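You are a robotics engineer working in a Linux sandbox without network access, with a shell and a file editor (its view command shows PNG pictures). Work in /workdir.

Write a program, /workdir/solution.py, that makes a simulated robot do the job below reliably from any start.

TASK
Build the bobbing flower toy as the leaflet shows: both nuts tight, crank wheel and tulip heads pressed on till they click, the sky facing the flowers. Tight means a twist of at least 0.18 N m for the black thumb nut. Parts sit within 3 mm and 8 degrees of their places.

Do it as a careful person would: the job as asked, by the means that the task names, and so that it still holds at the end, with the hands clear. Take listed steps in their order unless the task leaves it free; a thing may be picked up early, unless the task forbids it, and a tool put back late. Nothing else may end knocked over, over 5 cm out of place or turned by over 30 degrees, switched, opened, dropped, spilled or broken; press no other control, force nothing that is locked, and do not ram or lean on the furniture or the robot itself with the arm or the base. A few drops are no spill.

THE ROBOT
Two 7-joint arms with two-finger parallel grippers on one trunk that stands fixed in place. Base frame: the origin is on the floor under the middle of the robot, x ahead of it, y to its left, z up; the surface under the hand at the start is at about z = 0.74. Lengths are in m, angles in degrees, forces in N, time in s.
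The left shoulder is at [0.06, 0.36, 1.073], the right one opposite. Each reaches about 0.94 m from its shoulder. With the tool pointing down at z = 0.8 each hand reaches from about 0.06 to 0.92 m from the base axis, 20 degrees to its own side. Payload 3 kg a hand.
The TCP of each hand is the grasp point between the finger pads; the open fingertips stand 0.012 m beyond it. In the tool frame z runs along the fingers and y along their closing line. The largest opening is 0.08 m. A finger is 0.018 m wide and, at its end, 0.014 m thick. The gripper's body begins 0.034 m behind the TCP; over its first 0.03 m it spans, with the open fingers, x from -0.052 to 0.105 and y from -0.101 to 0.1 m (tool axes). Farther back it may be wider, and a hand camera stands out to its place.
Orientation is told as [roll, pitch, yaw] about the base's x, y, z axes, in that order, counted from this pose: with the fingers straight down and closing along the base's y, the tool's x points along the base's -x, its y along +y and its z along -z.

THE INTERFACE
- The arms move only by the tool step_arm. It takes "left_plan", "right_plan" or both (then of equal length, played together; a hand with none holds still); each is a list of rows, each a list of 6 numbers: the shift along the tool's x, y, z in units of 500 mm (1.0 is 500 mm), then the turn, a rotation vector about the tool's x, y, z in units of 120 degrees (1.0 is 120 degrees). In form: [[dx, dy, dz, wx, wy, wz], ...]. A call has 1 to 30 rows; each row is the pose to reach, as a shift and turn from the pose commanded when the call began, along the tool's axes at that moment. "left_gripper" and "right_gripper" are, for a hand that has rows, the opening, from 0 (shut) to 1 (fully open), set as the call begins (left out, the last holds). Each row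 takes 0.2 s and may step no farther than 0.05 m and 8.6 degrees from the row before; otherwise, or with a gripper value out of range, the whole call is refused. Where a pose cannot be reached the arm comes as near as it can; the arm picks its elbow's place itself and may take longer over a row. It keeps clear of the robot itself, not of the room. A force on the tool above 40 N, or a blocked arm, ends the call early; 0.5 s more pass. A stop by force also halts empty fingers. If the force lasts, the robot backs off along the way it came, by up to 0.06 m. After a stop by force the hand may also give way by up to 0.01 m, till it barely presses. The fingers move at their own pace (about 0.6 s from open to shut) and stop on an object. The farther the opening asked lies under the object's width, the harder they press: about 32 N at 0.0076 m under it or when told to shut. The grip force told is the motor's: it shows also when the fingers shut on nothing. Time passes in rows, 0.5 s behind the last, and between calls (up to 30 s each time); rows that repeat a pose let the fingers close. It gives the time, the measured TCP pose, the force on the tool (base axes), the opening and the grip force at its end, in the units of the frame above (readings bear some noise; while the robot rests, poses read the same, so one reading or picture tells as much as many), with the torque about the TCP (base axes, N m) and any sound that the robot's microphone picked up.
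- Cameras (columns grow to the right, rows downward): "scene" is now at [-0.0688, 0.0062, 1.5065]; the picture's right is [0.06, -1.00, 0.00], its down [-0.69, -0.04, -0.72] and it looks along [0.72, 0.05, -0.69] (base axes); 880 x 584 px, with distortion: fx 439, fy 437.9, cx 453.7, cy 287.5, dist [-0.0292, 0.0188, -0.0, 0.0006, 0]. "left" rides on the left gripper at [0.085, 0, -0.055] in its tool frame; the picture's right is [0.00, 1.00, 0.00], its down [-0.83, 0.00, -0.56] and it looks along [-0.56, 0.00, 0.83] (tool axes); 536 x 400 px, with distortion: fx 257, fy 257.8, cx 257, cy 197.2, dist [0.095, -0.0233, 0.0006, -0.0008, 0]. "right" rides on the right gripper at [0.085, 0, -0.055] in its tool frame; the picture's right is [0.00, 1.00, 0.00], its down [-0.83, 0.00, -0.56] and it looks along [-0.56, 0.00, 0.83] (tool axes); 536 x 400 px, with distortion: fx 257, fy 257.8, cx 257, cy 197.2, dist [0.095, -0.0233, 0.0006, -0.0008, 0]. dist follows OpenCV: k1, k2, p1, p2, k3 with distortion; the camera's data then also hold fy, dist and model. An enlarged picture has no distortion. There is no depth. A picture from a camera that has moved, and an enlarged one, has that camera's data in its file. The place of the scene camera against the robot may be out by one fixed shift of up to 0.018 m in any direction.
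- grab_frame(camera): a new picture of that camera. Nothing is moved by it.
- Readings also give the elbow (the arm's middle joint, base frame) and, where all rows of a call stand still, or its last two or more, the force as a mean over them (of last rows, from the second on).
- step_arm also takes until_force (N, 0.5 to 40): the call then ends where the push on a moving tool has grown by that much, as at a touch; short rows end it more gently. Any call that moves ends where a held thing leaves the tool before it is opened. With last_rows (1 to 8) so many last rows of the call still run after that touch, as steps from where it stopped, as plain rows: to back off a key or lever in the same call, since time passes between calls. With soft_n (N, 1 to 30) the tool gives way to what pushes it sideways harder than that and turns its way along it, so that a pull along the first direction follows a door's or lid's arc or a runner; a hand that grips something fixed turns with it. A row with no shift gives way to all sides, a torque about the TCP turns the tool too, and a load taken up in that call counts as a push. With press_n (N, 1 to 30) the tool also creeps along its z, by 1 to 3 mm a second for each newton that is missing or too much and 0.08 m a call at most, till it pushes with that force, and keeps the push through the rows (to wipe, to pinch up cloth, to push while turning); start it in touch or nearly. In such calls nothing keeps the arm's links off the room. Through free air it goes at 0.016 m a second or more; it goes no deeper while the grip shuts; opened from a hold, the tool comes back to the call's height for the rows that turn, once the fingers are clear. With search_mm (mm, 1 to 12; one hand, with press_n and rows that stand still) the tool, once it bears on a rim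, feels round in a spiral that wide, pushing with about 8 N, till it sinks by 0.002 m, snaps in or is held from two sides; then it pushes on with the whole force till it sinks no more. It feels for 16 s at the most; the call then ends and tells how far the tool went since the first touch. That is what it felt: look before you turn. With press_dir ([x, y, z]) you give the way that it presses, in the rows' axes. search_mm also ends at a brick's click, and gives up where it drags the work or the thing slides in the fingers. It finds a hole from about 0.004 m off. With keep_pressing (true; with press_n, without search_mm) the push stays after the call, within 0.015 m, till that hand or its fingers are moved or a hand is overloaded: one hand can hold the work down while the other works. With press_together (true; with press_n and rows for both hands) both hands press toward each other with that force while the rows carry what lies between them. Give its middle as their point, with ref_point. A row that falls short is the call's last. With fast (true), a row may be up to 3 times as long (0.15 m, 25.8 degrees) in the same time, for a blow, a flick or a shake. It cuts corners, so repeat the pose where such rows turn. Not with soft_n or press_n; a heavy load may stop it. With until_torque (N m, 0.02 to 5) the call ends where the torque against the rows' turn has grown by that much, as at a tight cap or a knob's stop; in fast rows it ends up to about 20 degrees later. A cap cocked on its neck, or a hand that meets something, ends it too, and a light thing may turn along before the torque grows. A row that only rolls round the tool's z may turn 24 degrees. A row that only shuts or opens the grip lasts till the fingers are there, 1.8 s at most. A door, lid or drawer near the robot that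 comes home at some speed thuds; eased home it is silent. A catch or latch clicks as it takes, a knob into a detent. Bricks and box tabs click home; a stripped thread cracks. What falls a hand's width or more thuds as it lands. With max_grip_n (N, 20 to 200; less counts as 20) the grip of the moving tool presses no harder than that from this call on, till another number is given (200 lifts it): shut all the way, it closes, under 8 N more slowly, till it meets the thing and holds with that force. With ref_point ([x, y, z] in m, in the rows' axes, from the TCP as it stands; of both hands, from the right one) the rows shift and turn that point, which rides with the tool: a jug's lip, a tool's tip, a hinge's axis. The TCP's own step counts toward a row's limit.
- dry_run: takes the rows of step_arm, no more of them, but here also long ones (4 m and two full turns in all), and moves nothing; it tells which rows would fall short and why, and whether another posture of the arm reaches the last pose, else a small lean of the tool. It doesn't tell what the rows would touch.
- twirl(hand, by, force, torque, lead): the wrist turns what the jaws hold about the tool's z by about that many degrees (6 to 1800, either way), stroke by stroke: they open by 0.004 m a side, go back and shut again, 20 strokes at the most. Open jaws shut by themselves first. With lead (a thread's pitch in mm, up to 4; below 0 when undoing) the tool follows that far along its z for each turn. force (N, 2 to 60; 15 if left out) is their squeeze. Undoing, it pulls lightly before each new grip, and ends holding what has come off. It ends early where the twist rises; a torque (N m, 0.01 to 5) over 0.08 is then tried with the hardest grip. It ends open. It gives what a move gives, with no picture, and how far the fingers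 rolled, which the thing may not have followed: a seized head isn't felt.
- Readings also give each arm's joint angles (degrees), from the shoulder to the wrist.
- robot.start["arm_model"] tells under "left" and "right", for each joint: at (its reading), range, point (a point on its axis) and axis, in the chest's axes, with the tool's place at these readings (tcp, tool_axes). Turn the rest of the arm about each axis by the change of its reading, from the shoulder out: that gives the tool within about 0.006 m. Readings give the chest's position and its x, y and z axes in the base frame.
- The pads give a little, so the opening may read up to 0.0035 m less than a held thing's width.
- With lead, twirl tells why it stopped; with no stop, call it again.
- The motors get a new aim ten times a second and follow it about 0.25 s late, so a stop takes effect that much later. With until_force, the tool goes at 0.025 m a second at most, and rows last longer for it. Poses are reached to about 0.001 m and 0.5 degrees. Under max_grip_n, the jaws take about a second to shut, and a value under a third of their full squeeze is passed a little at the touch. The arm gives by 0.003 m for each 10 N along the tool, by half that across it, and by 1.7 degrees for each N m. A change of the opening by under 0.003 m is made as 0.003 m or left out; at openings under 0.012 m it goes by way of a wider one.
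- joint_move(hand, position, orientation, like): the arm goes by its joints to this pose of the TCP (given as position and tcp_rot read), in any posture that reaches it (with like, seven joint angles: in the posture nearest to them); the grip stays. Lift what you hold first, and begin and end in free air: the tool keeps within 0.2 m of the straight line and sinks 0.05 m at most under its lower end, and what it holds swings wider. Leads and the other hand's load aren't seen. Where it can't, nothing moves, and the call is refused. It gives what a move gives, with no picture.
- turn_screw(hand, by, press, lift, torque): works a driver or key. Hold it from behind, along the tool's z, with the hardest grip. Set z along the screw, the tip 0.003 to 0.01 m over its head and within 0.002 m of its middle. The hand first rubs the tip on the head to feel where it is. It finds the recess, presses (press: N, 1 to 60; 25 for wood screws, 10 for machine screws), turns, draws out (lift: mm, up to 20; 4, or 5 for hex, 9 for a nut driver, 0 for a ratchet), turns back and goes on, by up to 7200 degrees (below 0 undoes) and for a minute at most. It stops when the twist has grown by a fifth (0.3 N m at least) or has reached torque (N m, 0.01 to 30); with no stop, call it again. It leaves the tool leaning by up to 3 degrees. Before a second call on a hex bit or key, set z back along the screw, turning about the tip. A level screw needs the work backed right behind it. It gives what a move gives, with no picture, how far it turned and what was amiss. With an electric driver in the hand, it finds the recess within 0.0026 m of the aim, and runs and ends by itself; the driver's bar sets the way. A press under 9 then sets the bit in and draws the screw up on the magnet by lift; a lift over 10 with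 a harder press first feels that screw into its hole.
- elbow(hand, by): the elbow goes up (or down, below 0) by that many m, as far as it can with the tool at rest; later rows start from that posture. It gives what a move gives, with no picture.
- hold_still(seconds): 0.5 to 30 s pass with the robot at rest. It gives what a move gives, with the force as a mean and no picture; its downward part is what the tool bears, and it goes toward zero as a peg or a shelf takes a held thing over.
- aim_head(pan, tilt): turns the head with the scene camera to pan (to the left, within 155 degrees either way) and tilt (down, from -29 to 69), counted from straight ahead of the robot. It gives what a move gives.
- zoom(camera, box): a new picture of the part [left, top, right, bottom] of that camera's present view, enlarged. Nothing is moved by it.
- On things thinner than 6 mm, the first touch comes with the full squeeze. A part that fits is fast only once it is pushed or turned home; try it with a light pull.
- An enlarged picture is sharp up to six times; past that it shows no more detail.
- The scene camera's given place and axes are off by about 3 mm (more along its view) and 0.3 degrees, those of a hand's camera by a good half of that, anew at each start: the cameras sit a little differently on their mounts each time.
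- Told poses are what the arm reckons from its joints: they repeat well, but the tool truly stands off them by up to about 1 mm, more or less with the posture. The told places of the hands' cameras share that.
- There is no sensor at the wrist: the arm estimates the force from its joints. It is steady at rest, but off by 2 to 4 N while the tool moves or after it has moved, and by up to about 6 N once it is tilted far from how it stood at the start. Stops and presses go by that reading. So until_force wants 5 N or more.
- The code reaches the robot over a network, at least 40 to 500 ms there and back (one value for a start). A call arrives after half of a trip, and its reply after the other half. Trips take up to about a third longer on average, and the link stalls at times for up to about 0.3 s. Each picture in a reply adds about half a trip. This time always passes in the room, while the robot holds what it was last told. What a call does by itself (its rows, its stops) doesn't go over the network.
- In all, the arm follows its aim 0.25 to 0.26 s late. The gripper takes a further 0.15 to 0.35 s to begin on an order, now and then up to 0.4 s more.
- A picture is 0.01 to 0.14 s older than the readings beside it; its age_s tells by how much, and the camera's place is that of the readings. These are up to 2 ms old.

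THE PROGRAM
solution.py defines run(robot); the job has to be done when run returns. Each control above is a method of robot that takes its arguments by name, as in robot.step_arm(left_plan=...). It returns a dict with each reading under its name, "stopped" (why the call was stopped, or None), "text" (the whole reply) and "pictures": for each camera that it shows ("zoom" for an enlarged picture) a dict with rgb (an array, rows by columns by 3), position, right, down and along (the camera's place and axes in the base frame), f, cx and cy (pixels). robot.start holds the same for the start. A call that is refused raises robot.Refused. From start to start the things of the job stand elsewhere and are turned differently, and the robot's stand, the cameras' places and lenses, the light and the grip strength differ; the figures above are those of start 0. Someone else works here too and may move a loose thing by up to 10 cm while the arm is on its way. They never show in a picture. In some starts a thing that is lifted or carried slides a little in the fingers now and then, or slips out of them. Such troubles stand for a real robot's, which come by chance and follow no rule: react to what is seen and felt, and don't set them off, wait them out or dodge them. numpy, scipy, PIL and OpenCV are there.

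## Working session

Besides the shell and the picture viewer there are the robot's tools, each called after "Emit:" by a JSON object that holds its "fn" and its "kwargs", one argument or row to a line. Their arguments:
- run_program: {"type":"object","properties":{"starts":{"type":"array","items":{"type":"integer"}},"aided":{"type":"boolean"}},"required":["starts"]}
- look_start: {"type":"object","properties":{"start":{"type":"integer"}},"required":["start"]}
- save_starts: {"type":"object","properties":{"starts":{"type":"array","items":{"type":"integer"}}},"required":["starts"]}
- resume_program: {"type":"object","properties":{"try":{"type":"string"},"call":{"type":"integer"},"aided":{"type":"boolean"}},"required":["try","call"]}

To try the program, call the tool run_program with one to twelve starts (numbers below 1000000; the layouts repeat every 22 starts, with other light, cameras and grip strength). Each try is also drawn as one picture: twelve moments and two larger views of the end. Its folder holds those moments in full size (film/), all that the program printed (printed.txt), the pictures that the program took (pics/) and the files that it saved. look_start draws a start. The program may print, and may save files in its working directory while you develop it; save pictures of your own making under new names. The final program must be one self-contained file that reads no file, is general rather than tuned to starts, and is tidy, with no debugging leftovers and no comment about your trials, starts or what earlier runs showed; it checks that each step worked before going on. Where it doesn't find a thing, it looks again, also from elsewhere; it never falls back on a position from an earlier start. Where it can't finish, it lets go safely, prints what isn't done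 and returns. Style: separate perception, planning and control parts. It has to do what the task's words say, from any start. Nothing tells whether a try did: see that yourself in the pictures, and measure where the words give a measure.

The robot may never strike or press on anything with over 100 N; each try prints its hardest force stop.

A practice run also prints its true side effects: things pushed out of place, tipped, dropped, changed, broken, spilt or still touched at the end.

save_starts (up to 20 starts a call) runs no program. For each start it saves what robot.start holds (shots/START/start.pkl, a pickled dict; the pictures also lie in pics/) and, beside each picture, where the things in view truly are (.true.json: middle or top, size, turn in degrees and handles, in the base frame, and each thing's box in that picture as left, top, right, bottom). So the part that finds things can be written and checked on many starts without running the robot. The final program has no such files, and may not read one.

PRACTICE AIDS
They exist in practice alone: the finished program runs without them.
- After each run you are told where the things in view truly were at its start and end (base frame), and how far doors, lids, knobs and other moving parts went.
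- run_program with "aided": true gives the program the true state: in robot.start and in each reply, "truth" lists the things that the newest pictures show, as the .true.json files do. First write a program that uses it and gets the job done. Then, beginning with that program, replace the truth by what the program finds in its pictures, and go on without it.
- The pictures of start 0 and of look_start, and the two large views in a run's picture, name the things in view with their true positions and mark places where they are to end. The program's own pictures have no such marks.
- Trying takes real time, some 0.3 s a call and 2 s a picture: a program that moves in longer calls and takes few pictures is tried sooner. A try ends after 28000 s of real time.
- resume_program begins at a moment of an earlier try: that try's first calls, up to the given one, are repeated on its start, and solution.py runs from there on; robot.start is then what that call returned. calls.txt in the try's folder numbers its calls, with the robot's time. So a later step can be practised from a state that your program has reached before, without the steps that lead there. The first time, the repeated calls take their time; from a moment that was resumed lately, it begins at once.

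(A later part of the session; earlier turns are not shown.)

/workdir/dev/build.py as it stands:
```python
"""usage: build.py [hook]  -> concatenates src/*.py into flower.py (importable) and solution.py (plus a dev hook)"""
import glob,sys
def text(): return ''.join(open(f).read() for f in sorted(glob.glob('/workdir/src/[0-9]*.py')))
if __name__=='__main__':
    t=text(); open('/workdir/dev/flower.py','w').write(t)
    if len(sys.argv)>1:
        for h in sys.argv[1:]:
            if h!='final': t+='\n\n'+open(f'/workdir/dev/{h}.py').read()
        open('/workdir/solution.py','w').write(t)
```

```bash
cd /workdir && python dev/build.py dbg full && wc -l solution.py src/*.py
```

```text
  3075 solution.py
   112 src/10_geometry.py
   250 src/20_shapes.py
   170 src/25_things.py
   357 src/30_vision.py
   299 src/35_world.py
   792 src/50_planning.py
   173 src/60_control.py
   739 src/70_job.py
    47 src/80_steps.py
  6014 total
```

```bash
cd /workdir && OMP_NUM_THREADS=1 timeout 200 python tools/dry.py "[3]" 2>&1 | tail -30
```

```text
3: wal:L <bas -28,-17,-21L> wal:L cam:R dec:R <cra -40,0,-3L> <bas -50,30,12R> 0.596/0.663 nut:L nut:R cra:LR sho:R med:R lon:R lea:R lea:R lea:R pur:R red:R yel:R <bas 0,-20,0R> toa:Rv5 <sky -34,2,18L> <bas 0,-50,0R> fen:L(4) <bas -5,10,0R> sky:L[-25 0.678 0.675]
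```

Emit:
{"fn": "run_program", "kwargs": {
  "starts": [331,332,333,334,335,336,337,338,342,344,345,346]
}}

```text
start 331: the program ran to its end; ended at 1905 s after 618 calls; force stops 0; side effects: none; picture: runs/055_start331/film.png
truly, at the start (base frame, m): crank toy base middle [0.789, 0.051, 0.798], turned -88.0 degrees; blue side wall middle [0.588, 0.389, 0.791], turned -58.0 degrees; blue side wall middle [0.618, 0.34, 0.791], turned -58.0 degrees; camshaft middle [0.671, 0.03, 0.773], turned 103.0 degrees; green deck middle [0.571, 0.092, 0.753], turned -86.0 degrees; medium green stem middle [0.865, -0.309, 0.809], turned -79.0 degrees; leaf pair middle [0.671, -0.159, 0.747], turned -108.0 degrees; long green stem middle [0.848, -0.219, 0.821], turned -79.0 degrees; leaf pair middle [0.656, -0.239, 0.747], turned -67.0 degrees; short green stem middle [0.857, -0.264, 0.798], turned -79.0 degrees; leaf pair middle [0.63, -0.338, 0.747], turned -86.0 degrees; red toadstool middle [0.839, -0.173, 0.784], turned -79.0 degrees; white fence middle [0.809, 0.355, 0.775], turned -106.0 degrees; sky board middle [0.868, 0.337, 0.852], turned -106.0 degrees; black thumb nut middle [0.576, -0.126, 0.748], turned -82.0 degrees; black thumb nut middle [0.589, -0.176, 0.748], turned -61.0 degrees
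truly, at the end (base frame, m): crank toy base middle [0.741, 0.054, 0.798], turned -89.0 degrees; blue side wall middle [0.739, 0.169, 0.789], turned -89.0 degrees; blue side wall middle [0.743, -0.061, 0.789], turned -89.0 degrees; camshaft middle [0.741, 0.048, 0.801], turned 1.0 degrees; green deck middle [0.741, 0.054, 0.845], turned -89.0 degrees; medium green stem middle [0.739, 0.106, 0.874], turned -90.0 degrees; leaf pair middle [0.741, 0.002, 0.878], turned -89.0 degrees; long green stem middle [0.739, 0.054, 0.895], turned -85.0 degrees; leaf pair middle [0.737, 0.054, 0.931], turned -89.0 degrees; short green stem middle [0.741, 0.002, 0.865], turned -91.0 degrees; leaf pair middle [0.738, 0.107, 0.899], turned -89.0 degrees; red toadstool middle [0.692, 0.138, 0.77], turned -134.0 degrees; white fence middle [0.691, 0.023, 0.773], turned -89.0 degrees; sky board middle [0.793, 0.055, 0.85], turned -89.0 degrees; black thumb nut middle [0.763, -0.038, 0.852], turned -122.0 degrees; black thumb nut middle [0.719, 0.145, 0.852], turned -68.0 degrees
[] 618 calls 1502 s real 1904.8 s robot

start 332: the program ran to its end; ended at 1886 s after 633 calls; force stops 0; side effects: none; picture: runs/055_start332/film.png
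truly, at the start (base frame, m): crank toy base middle [0.798, 0.036, 0.798], turned -90.0 degrees; blue side wall middle [0.703, 0.383, 0.791], turned -85.0 degrees; blue side wall middle [0.708, 0.325, 0.791], turned -85.0 degrees; camshaft middle [0.655, 0.039, 0.773], turned 102.0 degrees; green deck middle [0.574, 0.028, 0.753], turned -95.0 degrees; medium green stem middle [0.834, -0.311, 0.809], turned -106.0 degrees; leaf pair middle [0.665, -0.14, 0.747], turned -101.0 degrees; long green stem middle [0.861, -0.223, 0.821], turned -106.0 degrees; leaf pair middle [0.654, -0.253, 0.747], turned -58.0 degrees; short green stem middle [0.847, -0.267, 0.798], turned -106.0 degrees; leaf pair middle [0.611, -0.323, 0.747], turned -89.0 degrees; red toadstool middle [0.874, -0.179, 0.784], turned -106.0 degrees; white fence middle [0.859, 0.311, 0.775], turned -78.0 degrees; sky board middle [0.919, 0.324, 0.852], turned -78.0 degrees; black thumb nut middle [0.608, -0.141, 0.748], turned -72.0 degrees; black thumb nut middle [0.553, -0.206, 0.748], turned -111.0 degrees
truly, at the end (base frame, m): crank toy base middle [0.723, -0.022, 0.798], turned -89.0 degrees; blue side wall middle [0.722, 0.093, 0.789], turned -89.0 degrees; blue side wall middle [0.725, -0.137, 0.789], turned -89.0 degrees; camshaft middle [0.723, -0.028, 0.801], turned 1.0 degrees; green deck middle [0.724, -0.022, 0.845], turned -89.0 degrees; medium green stem middle [0.724, 0.03, 0.874], turned -88.0 degrees; leaf pair middle [0.726, -0.076, 0.879], turned -90.0 degrees; long green stem middle [0.726, -0.022, 0.894], turned -92.0 degrees; leaf pair middle [0.725, 0.03, 0.898], turned -88.0 degrees; short green stem middle [0.725, -0.075, 0.866], turned -90.0 degrees; leaf pair middle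 [0.727, -0.022, 0.931], turned -88.0 degrees; red toadstool middle [0.674, 0.062, 0.77], turned -74.0 degrees; white fence middle [0.674, -0.053, 0.773], turned -89.0 degrees; sky board middle [0.775, -0.022, 0.85], turned -89.0 degrees; black thumb nut middle [0.744, -0.114, 0.852], turned -122.0 degrees; black thumb nut middle [0.702, 0.07, 0.852], turned -43.0 degrees
[] 633 calls 1470 s real 1886.0 s robot

start 333: the program ran to its end; ended at 1909 s after 647 calls; force stops 0; side effects: none; picture: runs/055_start333/film.png
truly, at the start (base frame, m): crank toy base middle [0.803, 0.027, 0.798], turned -81.0 degrees; blue side wall middle [0.679, 0.408, 0.791], turned -102.0 degrees; blue side wall middle [0.667, 0.351, 0.791], turned -102.0 degrees; camshaft middle [0.659, 0.028, 0.773], turned 93.0 degrees; green deck middle [0.567, 0.082, 0.753], turned -94.0 degrees; medium green stem middle [0.838, -0.321, 0.809], turned -90.0 degrees; leaf pair middle [0.672, -0.15, 0.747], turned -127.0 degrees; long green stem middle [0.838, -0.229, 0.821], turned -90.0 degrees; leaf pair middle [0.623, -0.249, 0.747], turned -63.0 degrees; short green stem middle [0.838, -0.275, 0.798], turned -90.0 degrees; leaf pair middle [0.682, -0.235, 0.747], turned -94.0 degrees; red toadstool middle [0.838, -0.183, 0.784], turned -90.0 degrees; white fence middle [0.826, 0.336, 0.775], turned -102.0 degrees; sky board middle [0.887, 0.323, 0.852], turned -102.0 degrees; black thumb nut middle [0.616, -0.154, 0.748], turned -100.0 degrees; black thumb nut middle [0.564, -0.132, 0.748], turned -92.0 degrees
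truly, at the end (base frame, m): crank toy base middle [0.729, 0.043, 0.798], turned -90.0 degrees; blue side wall middle [0.729, 0.158, 0.789], turned -90.0 degrees; blue side wall middle [0.729, -0.072, 0.789], turned -90.0 degrees; camshaft middle [0.728, 0.037, 0.801], turned 0.0 degrees; green deck middle [0.729, 0.042, 0.845], turned -90.0 degrees; medium green stem middle [0.728, 0.094, 0.874], turned -88.0 degrees; leaf pair middle [0.727, 0.093, 0.898], turned -89.0 degrees; long green stem middle [0.731, 0.043, 0.894], turned -90.0 degrees; leaf pair middle [0.733, 0.042, 0.931], turned -89.0 degrees; short green stem middle [0.73, -0.01, 0.866], turned -89.0 degrees; leaf pair middle [0.73, -0.011, 0.879], turned -89.0 degrees; red toadstool middle [0.681, 0.128, 0.77], turned -143.0 degrees; white fence middle [0.679, 0.013, 0.773], turned -90.0 degrees; sky board middle [0.781, 0.043, 0.85], turned -90.0 degrees; black thumb nut middle [0.749, -0.049, 0.852], turned -124.0 degrees; black thumb nut middle [0.709, 0.135, 0.852], turned 143.0 degrees
[] 647 calls 1490 s real 1908.6 s robot

start 334: the program ran to its end; ended at 2027 s after 640 calls; force stops 0; side effects: none; picture: runs/055_start334/film.png
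truly, at the start (base frame, m): crank toy base middle [0.793, 0.02, 0.798], turned -93.0 degrees; blue side wall middle [0.679, 0.39, 0.791], turned -75.0 degrees; blue side wall middle [0.694, 0.334, 0.791], turned -75.0 degrees; camshaft middle [0.672, 0.051, 0.773], turned 101.0 degrees; green deck middle [0.592, 0.027, 0.753], turned -92.0 degrees; medium green stem middle [0.822, -0.319, 0.809], turned -93.0 degrees; leaf pair middle [0.655, -0.168, 0.747], turned -134.0 degrees; long green stem middle [0.826, -0.227, 0.821], turned -93.0 degrees; leaf pair middle [0.683, -0.235, 0.747], turned -70.0 degrees; short green stem middle [0.824, -0.273, 0.798], turned -93.0 degrees; leaf pair middle [0.627, -0.332, 0.747], turned -52.0 degrees; red toadstool middle [0.828, -0.181, 0.784], turned -93.0 degrees; white fence middle [0.853, 0.35, 0.775], turned -71.0 degrees; sky board middle [0.912, 0.37, 0.852], turned -71.0 degrees; black thumb nut middle [0.548, -0.139, 0.748], turned -98.0 degrees; black thumb nut middle [0.627, -0.24, 0.748], turned -108.0 degrees
truly, at the end (base frame, m): crank toy base middle [0.739, 0.04, 0.798], turned -89.0 degrees; blue side wall middle [0.737, 0.155, 0.789], turned -89.0 degrees; blue side wall middle [0.741, -0.075, 0.789], turned -89.0 degrees; camshaft middle [0.738, 0.034, 0.801], turned 1.0 degrees; green deck middle [0.739, 0.039, 0.845], turned -89.0 degrees; medium green stem middle [0.739, 0.092, 0.874], turned -88.0 degrees; leaf pair middle [0.742, -0.012, 0.88], turned -85.0 degrees; long green stem middle [0.741, 0.04, 0.894], turned -87.0 degrees; leaf pair middle [0.74, 0.093, 0.898], turned -87.0 degrees; short green stem middle [0.741, -0.012, 0.866], turned -81.0 degrees; leaf pair middle [0.743,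 0.04, 0.931], turned -88.0 degrees; red toadstool middle [0.689, 0.124, 0.77], turned -148.0 degrees; white fence middle [0.689, 0.009, 0.773], turned -89.0 degrees; sky board middle [0.791, 0.041, 0.85], turned -89.0 degrees; black thumb nut middle [0.717, 0.131, 0.852], turned 146.0 degrees; black thumb nut middle [0.76, -0.052, 0.852], turned -168.0 degrees
[] 640 calls 1549 s real 2027.3 s robot

start 335: the program ran to its end; ended at 1866 s after 617 calls; force stops 0; side effects: none; picture: runs/055_start335/film.png
truly, at the start (base frame, m): crank toy base middle [0.814, 0.054, 0.798], turned -94.0 degrees; blue side wall middle [0.63, 0.381, 0.791], turned -98.0 degrees; blue side wall middle [0.621, 0.324, 0.791], turned -98.0 degrees; camshaft middle [0.677, 0.07, 0.773], turned 101.0 degrees; green deck middle [0.582, 0.08, 0.753], turned -83.0 degrees; medium green stem middle [0.84, -0.297, 0.809], turned -92.0 degrees; leaf pair middle [0.698, -0.141, 0.747], turned -107.0 degrees; long green stem middle [0.843, -0.205, 0.821], turned -92.0 degrees; leaf pair middle [0.659, -0.227, 0.747], turned -85.0 degrees; short green stem middle [0.841, -0.251, 0.798], turned -92.0 degrees; leaf pair middle [0.684, -0.363, 0.747], turned -34.0 degrees; red toadstool middle [0.844, -0.159, 0.784], turned -92.0 degrees; white fence middle [0.817, 0.333, 0.775], turned -88.0 degrees; sky board middle [0.88, 0.335, 0.852], turned -88.0 degrees; black thumb nut middle [0.592, -0.092, 0.748], turned -57.0 degrees; black thumb nut middle [0.617, -0.193, 0.748], turned -81.0 degrees
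truly, at the end (base frame, m): crank toy base middle [0.741, 0.052, 0.798], turned -89.0 degrees; blue side wall middle [0.738, 0.167, 0.789], turned -89.0 degrees; blue side wall middle [0.744, -0.063, 0.789], turned -88.0 degrees; camshaft middle [0.74, 0.046, 0.801], turned 1.0 degrees; green deck middle [0.741, 0.052, 0.845], turned -89.0 degrees; medium green stem middle [0.739, 0.105, 0.873], turned -89.0 degrees; leaf pair middle [0.738, 0.106, 0.898], turned 91.0 degrees; long green stem middle [0.743, 0.052, 0.894], turned -87.0 degrees; leaf pair middle [0.745, 0.052, 0.931], turned -87.0 degrees; short green stem middle [0.743, -0.001, 0.867], turned -82.0 degrees; leaf pair middle [0.743, -0.002, 0.88], turned -85.0 degrees; red toadstool middle [0.691, 0.136, 0.77], turned -148.0 degrees; white fence middle [0.692, 0.021, 0.773], turned -89.0 degrees; sky board middle [0.793, 0.053, 0.85], turned -89.0 degrees; black thumb nut middle [0.763, -0.039, 0.852], turned -147.0 degrees; black thumb nut middle [0.719, 0.144, 0.852], turned -18.0 degrees
[] 617 calls 1512 s real 1866.0 s robot

start 336: the program ran to its end; ended at 959 s after 242 calls; force stops 0; side effects: none; picture: runs/055_start336/film.png
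truly, at the start (base frame, m): crank toy base middle [0.812, 0.073, 0.798], turned -83.0 degrees; blue side wall middle [0.636, 0.364, 0.791], turned -93.0 degrees; blue side wall middle [0.633, 0.306, 0.791], turned -93.0 degrees; camshaft middle [0.663, 0.025, 0.773], turned 101.0 degrees; green deck middle [0.583, 0.064, 0.753], turned -84.0 degrees; medium green stem middle [0.835, -0.331, 0.809], turned -121.0 degrees; leaf pair middle [0.688, -0.171, 0.747], turned -114.0 degrees; long green stem middle [0.882, -0.252, 0.821], turned -121.0 degrees; leaf pair middle [0.579, -0.22, 0.747], turned -90.0 degrees; short green stem middle [0.859, -0.291, 0.798], turned -121.0 degrees; leaf pair middle [0.6, -0.294, 0.747], turned -44.0 degrees; red toadstool middle [0.906, -0.213, 0.784], turned -121.0 degrees; white fence middle [0.826, 0.361, 0.775], turned -72.0 degrees; sky board middle [0.885, 0.38, 0.852], turned -72.0 degrees; black thumb nut middle [0.553, -0.125, 0.748], turned -117.0 degrees; black thumb nut middle [0.621, -0.165, 0.748], turned -73.0 degrees
truly, at the end (base frame, m): crank toy base middle [0.724, 0.036, 0.798], turned -90.0 degrees; blue side wall middle [0.723, 0.151, 0.789], turned -89.0 degrees; blue side wall middle [0.725, -0.079, 0.789], turned -89.0 degrees; camshaft middle [0.723, 0.03, 0.801], turned 1.0 degrees; green deck middle [0.724, 0.036, 0.845], turned -89.0 degrees; medium green stem middle [0.835, -0.331, 0.809], turned -121.0 degrees; leaf pair middle [0.688, -0.171, 0.747], turned -114.0 degrees; long green stem middle [0.882, -0.252, 0.821], turned -121.0 degrees; leaf pair middle [0.579, -0.22, 0.747], turned -90.0 degrees; short green stem middle [0.859, -0.291, 0.798], turned -121.0 degrees; leaf pair middle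 [0.6, -0.294, 0.747], turned -44.0 degrees; red toadstool middle [0.906, -0.213, 0.784], turned -121.0 degrees; white fence middle [0.826, 0.361, 0.775], turned -72.0 degrees; sky board middle [0.885, 0.38, 0.852], turned -72.0 degrees; black thumb nut middle [0.703, 0.128, 0.852], turned -65.0 degrees; black thumb nut middle [0.745, -0.056, 0.852], turned -46.0 degrees
  return _methods._mean(a, axis=axis, dtype=dtype,
  ret = ret.dtype.type(ret / rcount)
['CRASH'] 242 calls 649 s real 958.6 s robot

start 337: the program ran to its end; ended at 2216 s after 682 calls; force stops 0; side effects: none; picture: runs/055_start337/film.png
truly, at the start (base frame, m): crank toy base middle [0.815, 0.05, 0.798], turned -98.0 degrees; blue side wall middle [0.6, 0.372, 0.791], turned -68.0 degrees; blue side wall middle [0.621, 0.318, 0.791], turned -68.0 degrees; camshaft middle [0.684, 0.069, 0.773], turned 100.0 degrees; green deck middle [0.563, 0.069, 0.753], turned -91.0 degrees; medium green stem middle [0.863, -0.315, 0.809], turned -83.0 degrees; leaf pair middle [0.615, -0.102, 0.747], turned -112.0 degrees; long green stem middle [0.852, -0.224, 0.821], turned -83.0 degrees; leaf pair middle [0.601, -0.251, 0.747], turned -90.0 degrees; short green stem middle [0.858, -0.27, 0.798], turned -83.0 degrees; leaf pair middle [0.591, -0.324, 0.747], turned -29.0 degrees; red toadstool middle [0.847, -0.178, 0.784], turned -83.0 degrees; white fence middle [0.827, 0.37, 0.775], turned -107.0 degrees; sky board middle [0.886, 0.351, 0.852], turned -107.0 degrees; black thumb nut middle [0.684, -0.097, 0.748], turned -105.0 degrees; black thumb nut middle [0.633, -0.171, 0.748], turned -92.0 degrees
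truly, at the end (base frame, m): crank toy base middle [0.746, 0.042, 0.798], turned -90.0 degrees; blue side wall middle [0.747, 0.157, 0.789], turned 90.0 degrees; blue side wall middle [0.745, -0.073, 0.789], turned -90.0 degrees; camshaft middle [0.745, 0.036, 0.801], turned 0.0 degrees; green deck middle [0.746, 0.041, 0.845], turned -90.0 degrees; medium green stem middle [0.748, 0.094, 0.873], turned -94.0 degrees; leaf pair middle [0.749, 0.094, 0.898], turned -90.0 degrees; long green stem middle [0.748, 0.042, 0.894], turned -87.0 degrees; leaf pair middle [0.75, 0.042, 0.93], turned -89.0 degrees; short green stem middle [0.747, -0.011, 0.867], turned -91.0 degrees; leaf pair middle [0.747, -0.011, 0.88], turned 89.0 degrees; red toadstool middle [0.698, 0.127, 0.77], turned -151.0 degrees; white fence middle [0.696, 0.012, 0.773], turned -90.0 degrees; sky board middle [0.798, 0.041, 0.85], turned -90.0 degrees; black thumb nut middle [0.727, 0.134, 0.852], turned 130.0 degrees; black thumb nut middle [0.765, -0.05, 0.852], turned -129.0 degrees
[] 682 calls 1630 s real 2215.8 s robot

start 338: the program ran to its end; ended at 1831 s after 606 calls; force stops 0; side effects: none; picture: runs/055_start338/film.png
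truly, at the start (base frame, m): crank toy base middle [0.816, 0.042, 0.798], turned -83.0 degrees; blue side wall middle [0.686, 0.428, 0.791], turned -68.0 degrees; blue side wall middle [0.708, 0.374, 0.791], turned -68.0 degrees; camshaft middle [0.662, 0.08, 0.773], turned 97.0 degrees; green deck middle [0.566, 0.116, 0.753], turned -91.0 degrees; medium green stem middle [0.827, -0.343, 0.809], turned -93.0 degrees; leaf pair middle [0.633, -0.181, 0.747], turned -109.0 degrees; long green stem middle [0.832, -0.251, 0.821], turned -93.0 degrees; leaf pair middle [0.68, -0.22, 0.747], turned -80.0 degrees; short green stem middle [0.829, -0.297, 0.798], turned -93.0 degrees; leaf pair middle [0.62, -0.349, 0.747], turned -50.0 degrees; red toadstool middle [0.835, -0.205, 0.784], turned -93.0 degrees; white fence middle [0.852, 0.313, 0.775], turned -93.0 degrees; sky board middle [0.914, 0.31, 0.852], turned -93.0 degrees; black thumb nut middle [0.634, -0.102, 0.748], turned -87.0 degrees; black thumb nut middle [0.581, -0.2, 0.748], turned -118.0 degrees
truly, at the end (base frame, m): crank toy base middle [0.729, 0.01, 0.798], turned -91.0 degrees; blue side wall middle [0.731, 0.125, 0.789], turned -91.0 degrees; blue side wall middle [0.727, -0.105, 0.789], turned -91.0 degrees; camshaft middle [0.728, 0.004, 0.801], turned -1.0 degrees; green deck middle [0.73, 0.01, 0.845], turned -91.0 degrees; medium green stem middle [0.731, 0.063, 0.874], turned -95.0 degrees; leaf pair middle [0.731, -0.043, 0.88], turned -92.0 degrees; long green stem middle [0.732, 0.009, 0.894], turned -91.0 degrees; leaf pair middle [0.73, 0.064, 0.898], turned -91.0 degrees; short green stem middle [0.73, -0.043, 0.866], turned -93.0 degrees; leaf pair middle [0.734, 0.009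, 0.931], turned -91.0 degrees; red toadstool middle [0.683, 0.096, 0.77], turned -62.0 degrees; white fence middle [0.679, -0.019, 0.773], turned -91.0 degrees; sky board middle [0.782, 0.009, 0.85], turned -91.0 degrees; black thumb nut middle [0.711, 0.102, 0.852], turned 140.0 degrees; black thumb nut middle [0.748, -0.082, 0.852], turned 175.0 degrees
[] 606 calls 1382 s real 1830.8 s robot

start 342: the program ran to its end; ended at 1991 s after 664 calls; force stops 0; side effects: none; picture: runs/055_start342/film.png
truly, at the start (base frame, m): crank toy base middle [0.814, 0.049, 0.798], turned -93.0 degrees; blue side wall middle [0.588, 0.348, 0.791], turned -78.0 degrees; blue side wall middle [0.6, 0.291, 0.791], turned -78.0 degrees; camshaft middle [0.677, 0.038, 0.773], turned 102.0 degrees; green deck middle [0.579, 0.031, 0.753], turned -83.0 degrees; medium green stem middle [0.874, -0.346, 0.809], turned -77.0 degrees; leaf pair middle [0.711, -0.158, 0.747], turned -92.0 degrees; long green stem middle [0.853, -0.257, 0.821], turned -77.0 degrees; leaf pair middle [0.672, -0.237, 0.747], turned -88.0 degrees; short green stem middle [0.863, -0.302, 0.798], turned -77.0 degrees; leaf pair middle [0.576, -0.291, 0.747], turned -96.0 degrees; red toadstool middle [0.842, -0.212, 0.784], turned -77.0 degrees; white fence middle [0.846, 0.373, 0.775], turned -75.0 degrees; sky board middle [0.906, 0.389, 0.852], turned -75.0 degrees; black thumb nut middle [0.573, -0.134, 0.748], turned -119.0 degrees; black thumb nut middle [0.608, -0.225, 0.748], turned -91.0 degrees
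truly, at the end (base frame, m): crank toy base middle [0.74, 0.033, 0.798], turned -90.0 degrees; blue side wall middle [0.74, 0.148, 0.789], turned -90.0 degrees; blue side wall middle [0.741, -0.082, 0.789], turned -90.0 degrees; camshaft middle [0.739, 0.026, 0.801], turned 0.0 degrees; green deck middle [0.741, 0.032, 0.845], turned -90.0 degrees; medium green stem middle [0.741, 0.084, 0.873], turned -84.0 degrees; leaf pair middle [0.742, -0.021, 0.88], turned -89.0 degrees; long green stem middle [0.743, 0.032, 0.894], turned -86.0 degrees; leaf pair middle [0.744, 0.031, 0.93], turned -87.0 degrees; short green stem middle [0.742, -0.02, 0.867], turned -87.0 degrees; leaf pair middle [0.742, 0.084, 0.898], turned -88.0 degrees; red toadstool middle [0.692, 0.117, 0.77], turned 118.0 degrees; white fence middle [0.69, 0.002, 0.773], turned -90.0 degrees; sky board middle [0.792, 0.033, 0.85], turned -90.0 degrees; black thumb nut middle [0.72, 0.125, 0.852], turned -61.0 degrees; black thumb nut middle [0.761, -0.059, 0.852], turned -97.0 degrees
[] 664 calls 1585 s real 1990.5 s robot

start 344: the program ran to its end; ended at 2199 s after 643 calls; force stops 0; side effects: none; picture: runs/055_start344/film.png
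truly, at the start (base frame, m): crank toy base middle [0.795, 0.068, 0.798], turned -101.0 degrees; blue side wall middle [0.603, 0.365, 0.791], turned -89.0 degrees; blue side wall middle [0.604, 0.307, 0.791], turned -89.0 degrees; camshaft middle [0.663, 0.043, 0.773], turned 100.0 degrees; green deck middle [0.579, 0.036, 0.753], turned -99.0 degrees; medium green stem middle [0.889, -0.292, 0.809], turned -99.0 degrees; leaf pair middle [0.698, -0.145, 0.747], turned -111.0 degrees; long green stem middle [0.903, -0.201, 0.821], turned -99.0 degrees; leaf pair middle [0.629, -0.264, 0.747], turned -82.0 degrees; short green stem middle [0.896, -0.247, 0.798], turned -99.0 degrees; leaf pair middle [0.804, -0.317, 0.747], turned -98.0 degrees; red toadstool middle [0.91, -0.156, 0.784], turned -99.0 degrees; white fence middle [0.811, 0.393, 0.775], turned -100.0 degrees; sky board middle [0.872, 0.382, 0.852], turned -100.0 degrees; black thumb nut middle [0.738, -0.226, 0.748], turned -63.0 degrees; black thumb nut middle [0.619, -0.205, 0.748], turned -83.0 degrees
truly, at the end (base frame, m): crank toy base middle [0.73, 0.039, 0.798], turned -92.0 degrees; blue side wall middle [0.734, 0.154, 0.789], turned -92.0 degrees; blue side wall middle [0.727, -0.076, 0.789], turned -92.0 degrees; camshaft middle [0.73, 0.033, 0.801], turned -2.0 degrees; green deck middle [0.731, 0.039, 0.845], turned -92.0 degrees; medium green stem middle [0.731, 0.092, 0.874], turned -95.0 degrees; leaf pair middle [0.73, 0.093, 0.899], turned -92.0 degrees; long green stem middle [0.733, 0.039, 0.895], turned -89.0 degrees; leaf pair middle [0.731, -0.012, 0.878], turned -91.0 degrees; short green stem middle [0.73, -0.013, 0.865], turned -90.0 degrees; leaf pair middle [0.734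, 0.039, 0.931], turned -92.0 degrees; red toadstool middle [0.685, 0.126, 0.77], turned -92.0 degrees; white fence middle [0.68, 0.01, 0.773], turned -92.0 degrees; sky board middle [0.782, 0.037, 0.85], turned -92.0 degrees; black thumb nut middle [0.713, 0.132, 0.852], turned 148.0 degrees; black thumb nut middle [0.748, -0.053, 0.852], turned -167.0 degrees
[] 643 calls 1568 s real 2198.5 s robot

start 345: the program ran to its end; ended at 1865 s after 546 calls; force stops 0; side effects: toy toadstool is still touched; picture: runs/055_start345/film.png
truly, at the start (base frame, m): crank toy base middle [0.814, 0.069, 0.798], turned -88.0 degrees; blue side wall middle [0.6, 0.397, 0.791], turned -73.0 degrees; blue side wall middle [0.617, 0.342, 0.791], turned -73.0 degrees; camshaft middle [0.672, 0.085, 0.773], turned 100.0 degrees; green deck middle [0.569, 0.068, 0.753], turned -84.0 degrees; medium green stem middle [0.854, -0.313, 0.809], turned -90.0 degrees; leaf pair middle [0.617, -0.151, 0.747], turned -134.0 degrees; long green stem middle [0.853, -0.221, 0.821], turned -90.0 degrees; leaf pair middle [0.659, -0.223, 0.747], turned -95.0 degrees; short green stem middle [0.853, -0.267, 0.798], turned -90.0 degrees; leaf pair middle [0.649, -0.32, 0.747], turned -102.0 degrees; red toadstool middle [0.853, -0.175, 0.784], turned -90.0 degrees; white fence middle [0.813, 0.377, 0.775], turned -76.0 degrees; sky board middle [0.873, 0.392, 0.852], turned -76.0 degrees; black thumb nut middle [0.613, -0.092, 0.748], turned -95.0 degrees; black thumb nut middle [0.583, -0.217, 0.748], turned -81.0 degrees
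truly, at the end (base frame, m): crank toy base middle [0.733, 0.026, 0.798], turned -94.0 degrees; blue side wall middle [0.741, 0.141, 0.789], turned -94.0 degrees; blue side wall middle [0.725, -0.088, 0.789], turned -94.0 degrees; camshaft middle [0.732, 0.02, 0.801], turned -4.0 degrees; green deck middle [0.733, 0.026, 0.845], turned -94.0 degrees; medium green stem middle [0.737, 0.079, 0.873], turned -85.0 degrees; leaf pair middle [0.731, -0.028, 0.88], turned -94.0 degrees; long green stem middle [0.735, 0.026, 0.894], turned -94.0 degrees; leaf pair middle [0.737, 0.026, 0.93], turned -94.0 degrees; short green stem middle [0.73, -0.027, 0.867], turned -94.0 degrees; leaf pair middle [0.737, 0.08, 0.898], turned -79.0 degrees; red toadstool middle [0.585, -0.157, 0.808], turned -58.0 degrees; white fence middle [0.813, 0.377, 0.775], turned -76.0 degrees; sky board middle [0.874, 0.392, 0.852], turned -76.0 degrees; black thumb nut middle [0.747, -0.067, 0.852], turned 174.0 degrees; black thumb nut middle [0.719, 0.119, 0.852], turned -21.0 degrees
['toadstool', 'fence', 'sky'] 546 calls 1407 s real 1865.1 s robot

start 346: the program ran to its end; ended at 2264 s after 705 calls; force stops 0; side effects: none; picture: runs/055_start346/film.png
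truly, at the start (base frame, m): crank toy base middle [0.827, 0.067, 0.798], turned -74.0 degrees; blue side wall middle [0.66, 0.378, 0.791], turned -106.0 degrees; blue side wall middle [0.644, 0.322, 0.791], turned -106.0 degrees; camshaft middle [0.668, 0.037, 0.773], turned 105.0 degrees; green deck middle [0.573, 0.063, 0.753], turned -87.0 degrees; medium green stem middle [0.832, -0.323, 0.809], turned -95.0 degrees; leaf pair middle [0.697, -0.158, 0.747], turned -122.0 degrees; long green stem middle [0.84, -0.231, 0.821], turned -95.0 degrees; leaf pair middle [0.742, -0.297, 0.747], turned -98.0 degrees; short green stem middle [0.836, -0.277, 0.798], turned -95.0 degrees; leaf pair middle [0.609, -0.289, 0.747], turned -81.0 degrees; red toadstool middle [0.844, -0.186, 0.784], turned -95.0 degrees; white fence middle [0.846, 0.351, 0.775], turned -60.0 degrees; sky board middle [0.899, 0.382, 0.852], turned -60.0 degrees; black thumb nut middle [0.548, -0.118, 0.748], turned -63.0 degrees; black thumb nut middle [0.633, -0.184, 0.748], turned -126.0 degrees
truly, at the end (base frame, m): crank toy base middle [0.742, 0.032, 0.798], turned -90.0 degrees; blue side wall middle [0.741, 0.147, 0.789], turned -90.0 degrees; blue side wall middle [0.742, -0.083, 0.789], turned 91.0 degrees; camshaft middle [0.741, 0.026, 0.801], turned 0.0 degrees; green deck middle [0.742, 0.032, 0.845], turned -90.0 degrees; medium green stem middle [0.741, 0.085, 0.874], turned -85.0 degrees; leaf pair middle [0.74, 0.087, 0.898], turned 93.0 degrees; long green stem middle [0.744, 0.032, 0.895], turned -83.0 degrees; leaf pair middle [0.74, -0.02, 0.879], turned -89.0 degrees; short green stem middle [0.741, -0.02, 0.865], turned -90.0 degrees; leaf pair middle [0.746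, 0.033, 0.931], turned -87.0 degrees; red toadstool middle [0.693, 0.117, 0.77], turned -60.0 degrees; white fence middle [0.692, 0.002, 0.773], turned -90.0 degrees; sky board middle [0.794, 0.033, 0.85], turned -90.0 degrees; black thumb nut middle [0.762, -0.06, 0.852], turned -79.0 degrees; black thumb nut middle [0.721, 0.124, 0.852], turned 123.0 degrees
[] 705 calls 1636 s real 2263.4 s robot
```

```bash
cd /workdir && cat runs/055_start336/printed.txt | tail -40; tail -30 runs/055_start336/log.txt | cut -c1-400
```

```text
numpy/_core/fromnumeric.py:3860: RuntimeWarning: Mean of empty slice.
  return _methods._mean(a, axis=axis, dtype=dtype,
numpy/_core/_methods.py:144: RuntimeWarning: invalid value encountered in scalar divide
  ret = ret.dtype.type(ret / rcount)
['CRASH'] 242 calls 649 s real 958.6 s robot
    if self.rig.readings["time"] > PATIENCE or not self.persist(2, lambda: self.locate(thing.root, [seat.pose])):
                                                   ~~~~~~~~~~~~^^^^^^^^^^^^^^^^^^^^^^^^^^^^^^^^^^^^^^^^^^^^^^^^^
  File "solution.py", line 2851, in persist
    step(*arguments)
    ~~~~^^^^^^^^^^^^
  File "solution.py", line 2867, in <lambda>
    if self.rig.readings["time"] > PATIENCE or not self.persist(2, lambda: self.locate(thing.root, [seat.pose])):
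                                                                           ~~~~~~~~~~~^^^^^^^^^^^^^^^^^^^^^^^^^
  File "solution.py", line 2342, in locate
    best = better(best, search_anyhow(self.world, root, self.look_about(area), area, near), 0)
                        ~~~~~~~~~~~~~^^^^^^^^^^^^^^^^^^^^^^^^^^^^^^^^^^^^^^^^^^^^^^^^^^^^^
  File "solution.py", line 3006, in search_anyhow
    t=time.time(); g=_search_anyhow(world,root,views,area,likely)
                     ~~~~~~~~~~~~~~^^^^^^^^^^^^^^^^^^^^^^^^^^^^^^
  File "solution.py", line 1046, in search_anyhow
    guess = better(guess, search_fallen(world, root, views, area), 0)
                          ~~~~~~~~~~~~~^^^^^^^^^^^^^^^^^^^^^^^^^^
  File "solution.py", line 1022, in search_fallen
    for spot in itertools.islice(patches(views, paint, points, known, 1.3 * shape.radius), 3):
                ~~~~~~~~~~~~~~~~^^^^^^^^^^^^^^^^^^^^^^^^^^^^^^^^^^^^^^^^^^^^^^^^^^^^^^^^^^^^^
  File "solution.py", line 840, in patches
    votes.append(paint_map(view, paint, known, 0.003 * view.focal / np.median(depth))[row, column] * view.shows(pixels))
                 ~~~~~~~~~^^^^^^^^^^^^^^^^^^^^^^^^^^^^^^^^^^^^^^^^^^^^^^^^^^^^^^^^^^^
  File "solution.py", line 831, in paint_map
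    return cv2.GaussianBlur(view.chances(paint) * cv2.erode(free, None), (0, 0), max(blur, 0.6))
           ~~~~~~~~~~~~~~~~^^^^^^^^^^^^^^^^^^^^^^^^^^^^^^^^^^^^^^^^^^^^^^^^^^^^^^^^^^^^^^^^^^^^^
cv2.error: OpenCV(4.12.0) /io/opencv/modules/imgproc/src/smooth.dispatch.cpp:293: error: (-215:Assertion failed) ksize.width > 0 && ksize.width % 2 == 1 && ksize.height > 0 && ksize.height % 2 == 1 in function 'createGaussianKernels'


[242 649s] END ['CRASH']
```

```bash
cd /workdir && cat runs/055_start345/printed.txt | tail; W=900 python tools/story.py 055_start345 | tail -30
```

```text
['toadstool', 'fence', 'sky'] 546 calls 1407 s real 1865.1 s robot
== 055_start345
  end 486 leaves can't be made out x3; 521 left arm was stopped: stopped in row 22 (left hand): arm was; 526 right hand fell short of its goal x2; 536 lay_down; 537 right hand fell short of its goal; 539 lay_down; 540 right hand fell short of its goal; 542 lay_down; 543 right hand fell short of its goal; 545 lay_down; 546 right hand fell short of its goal
```

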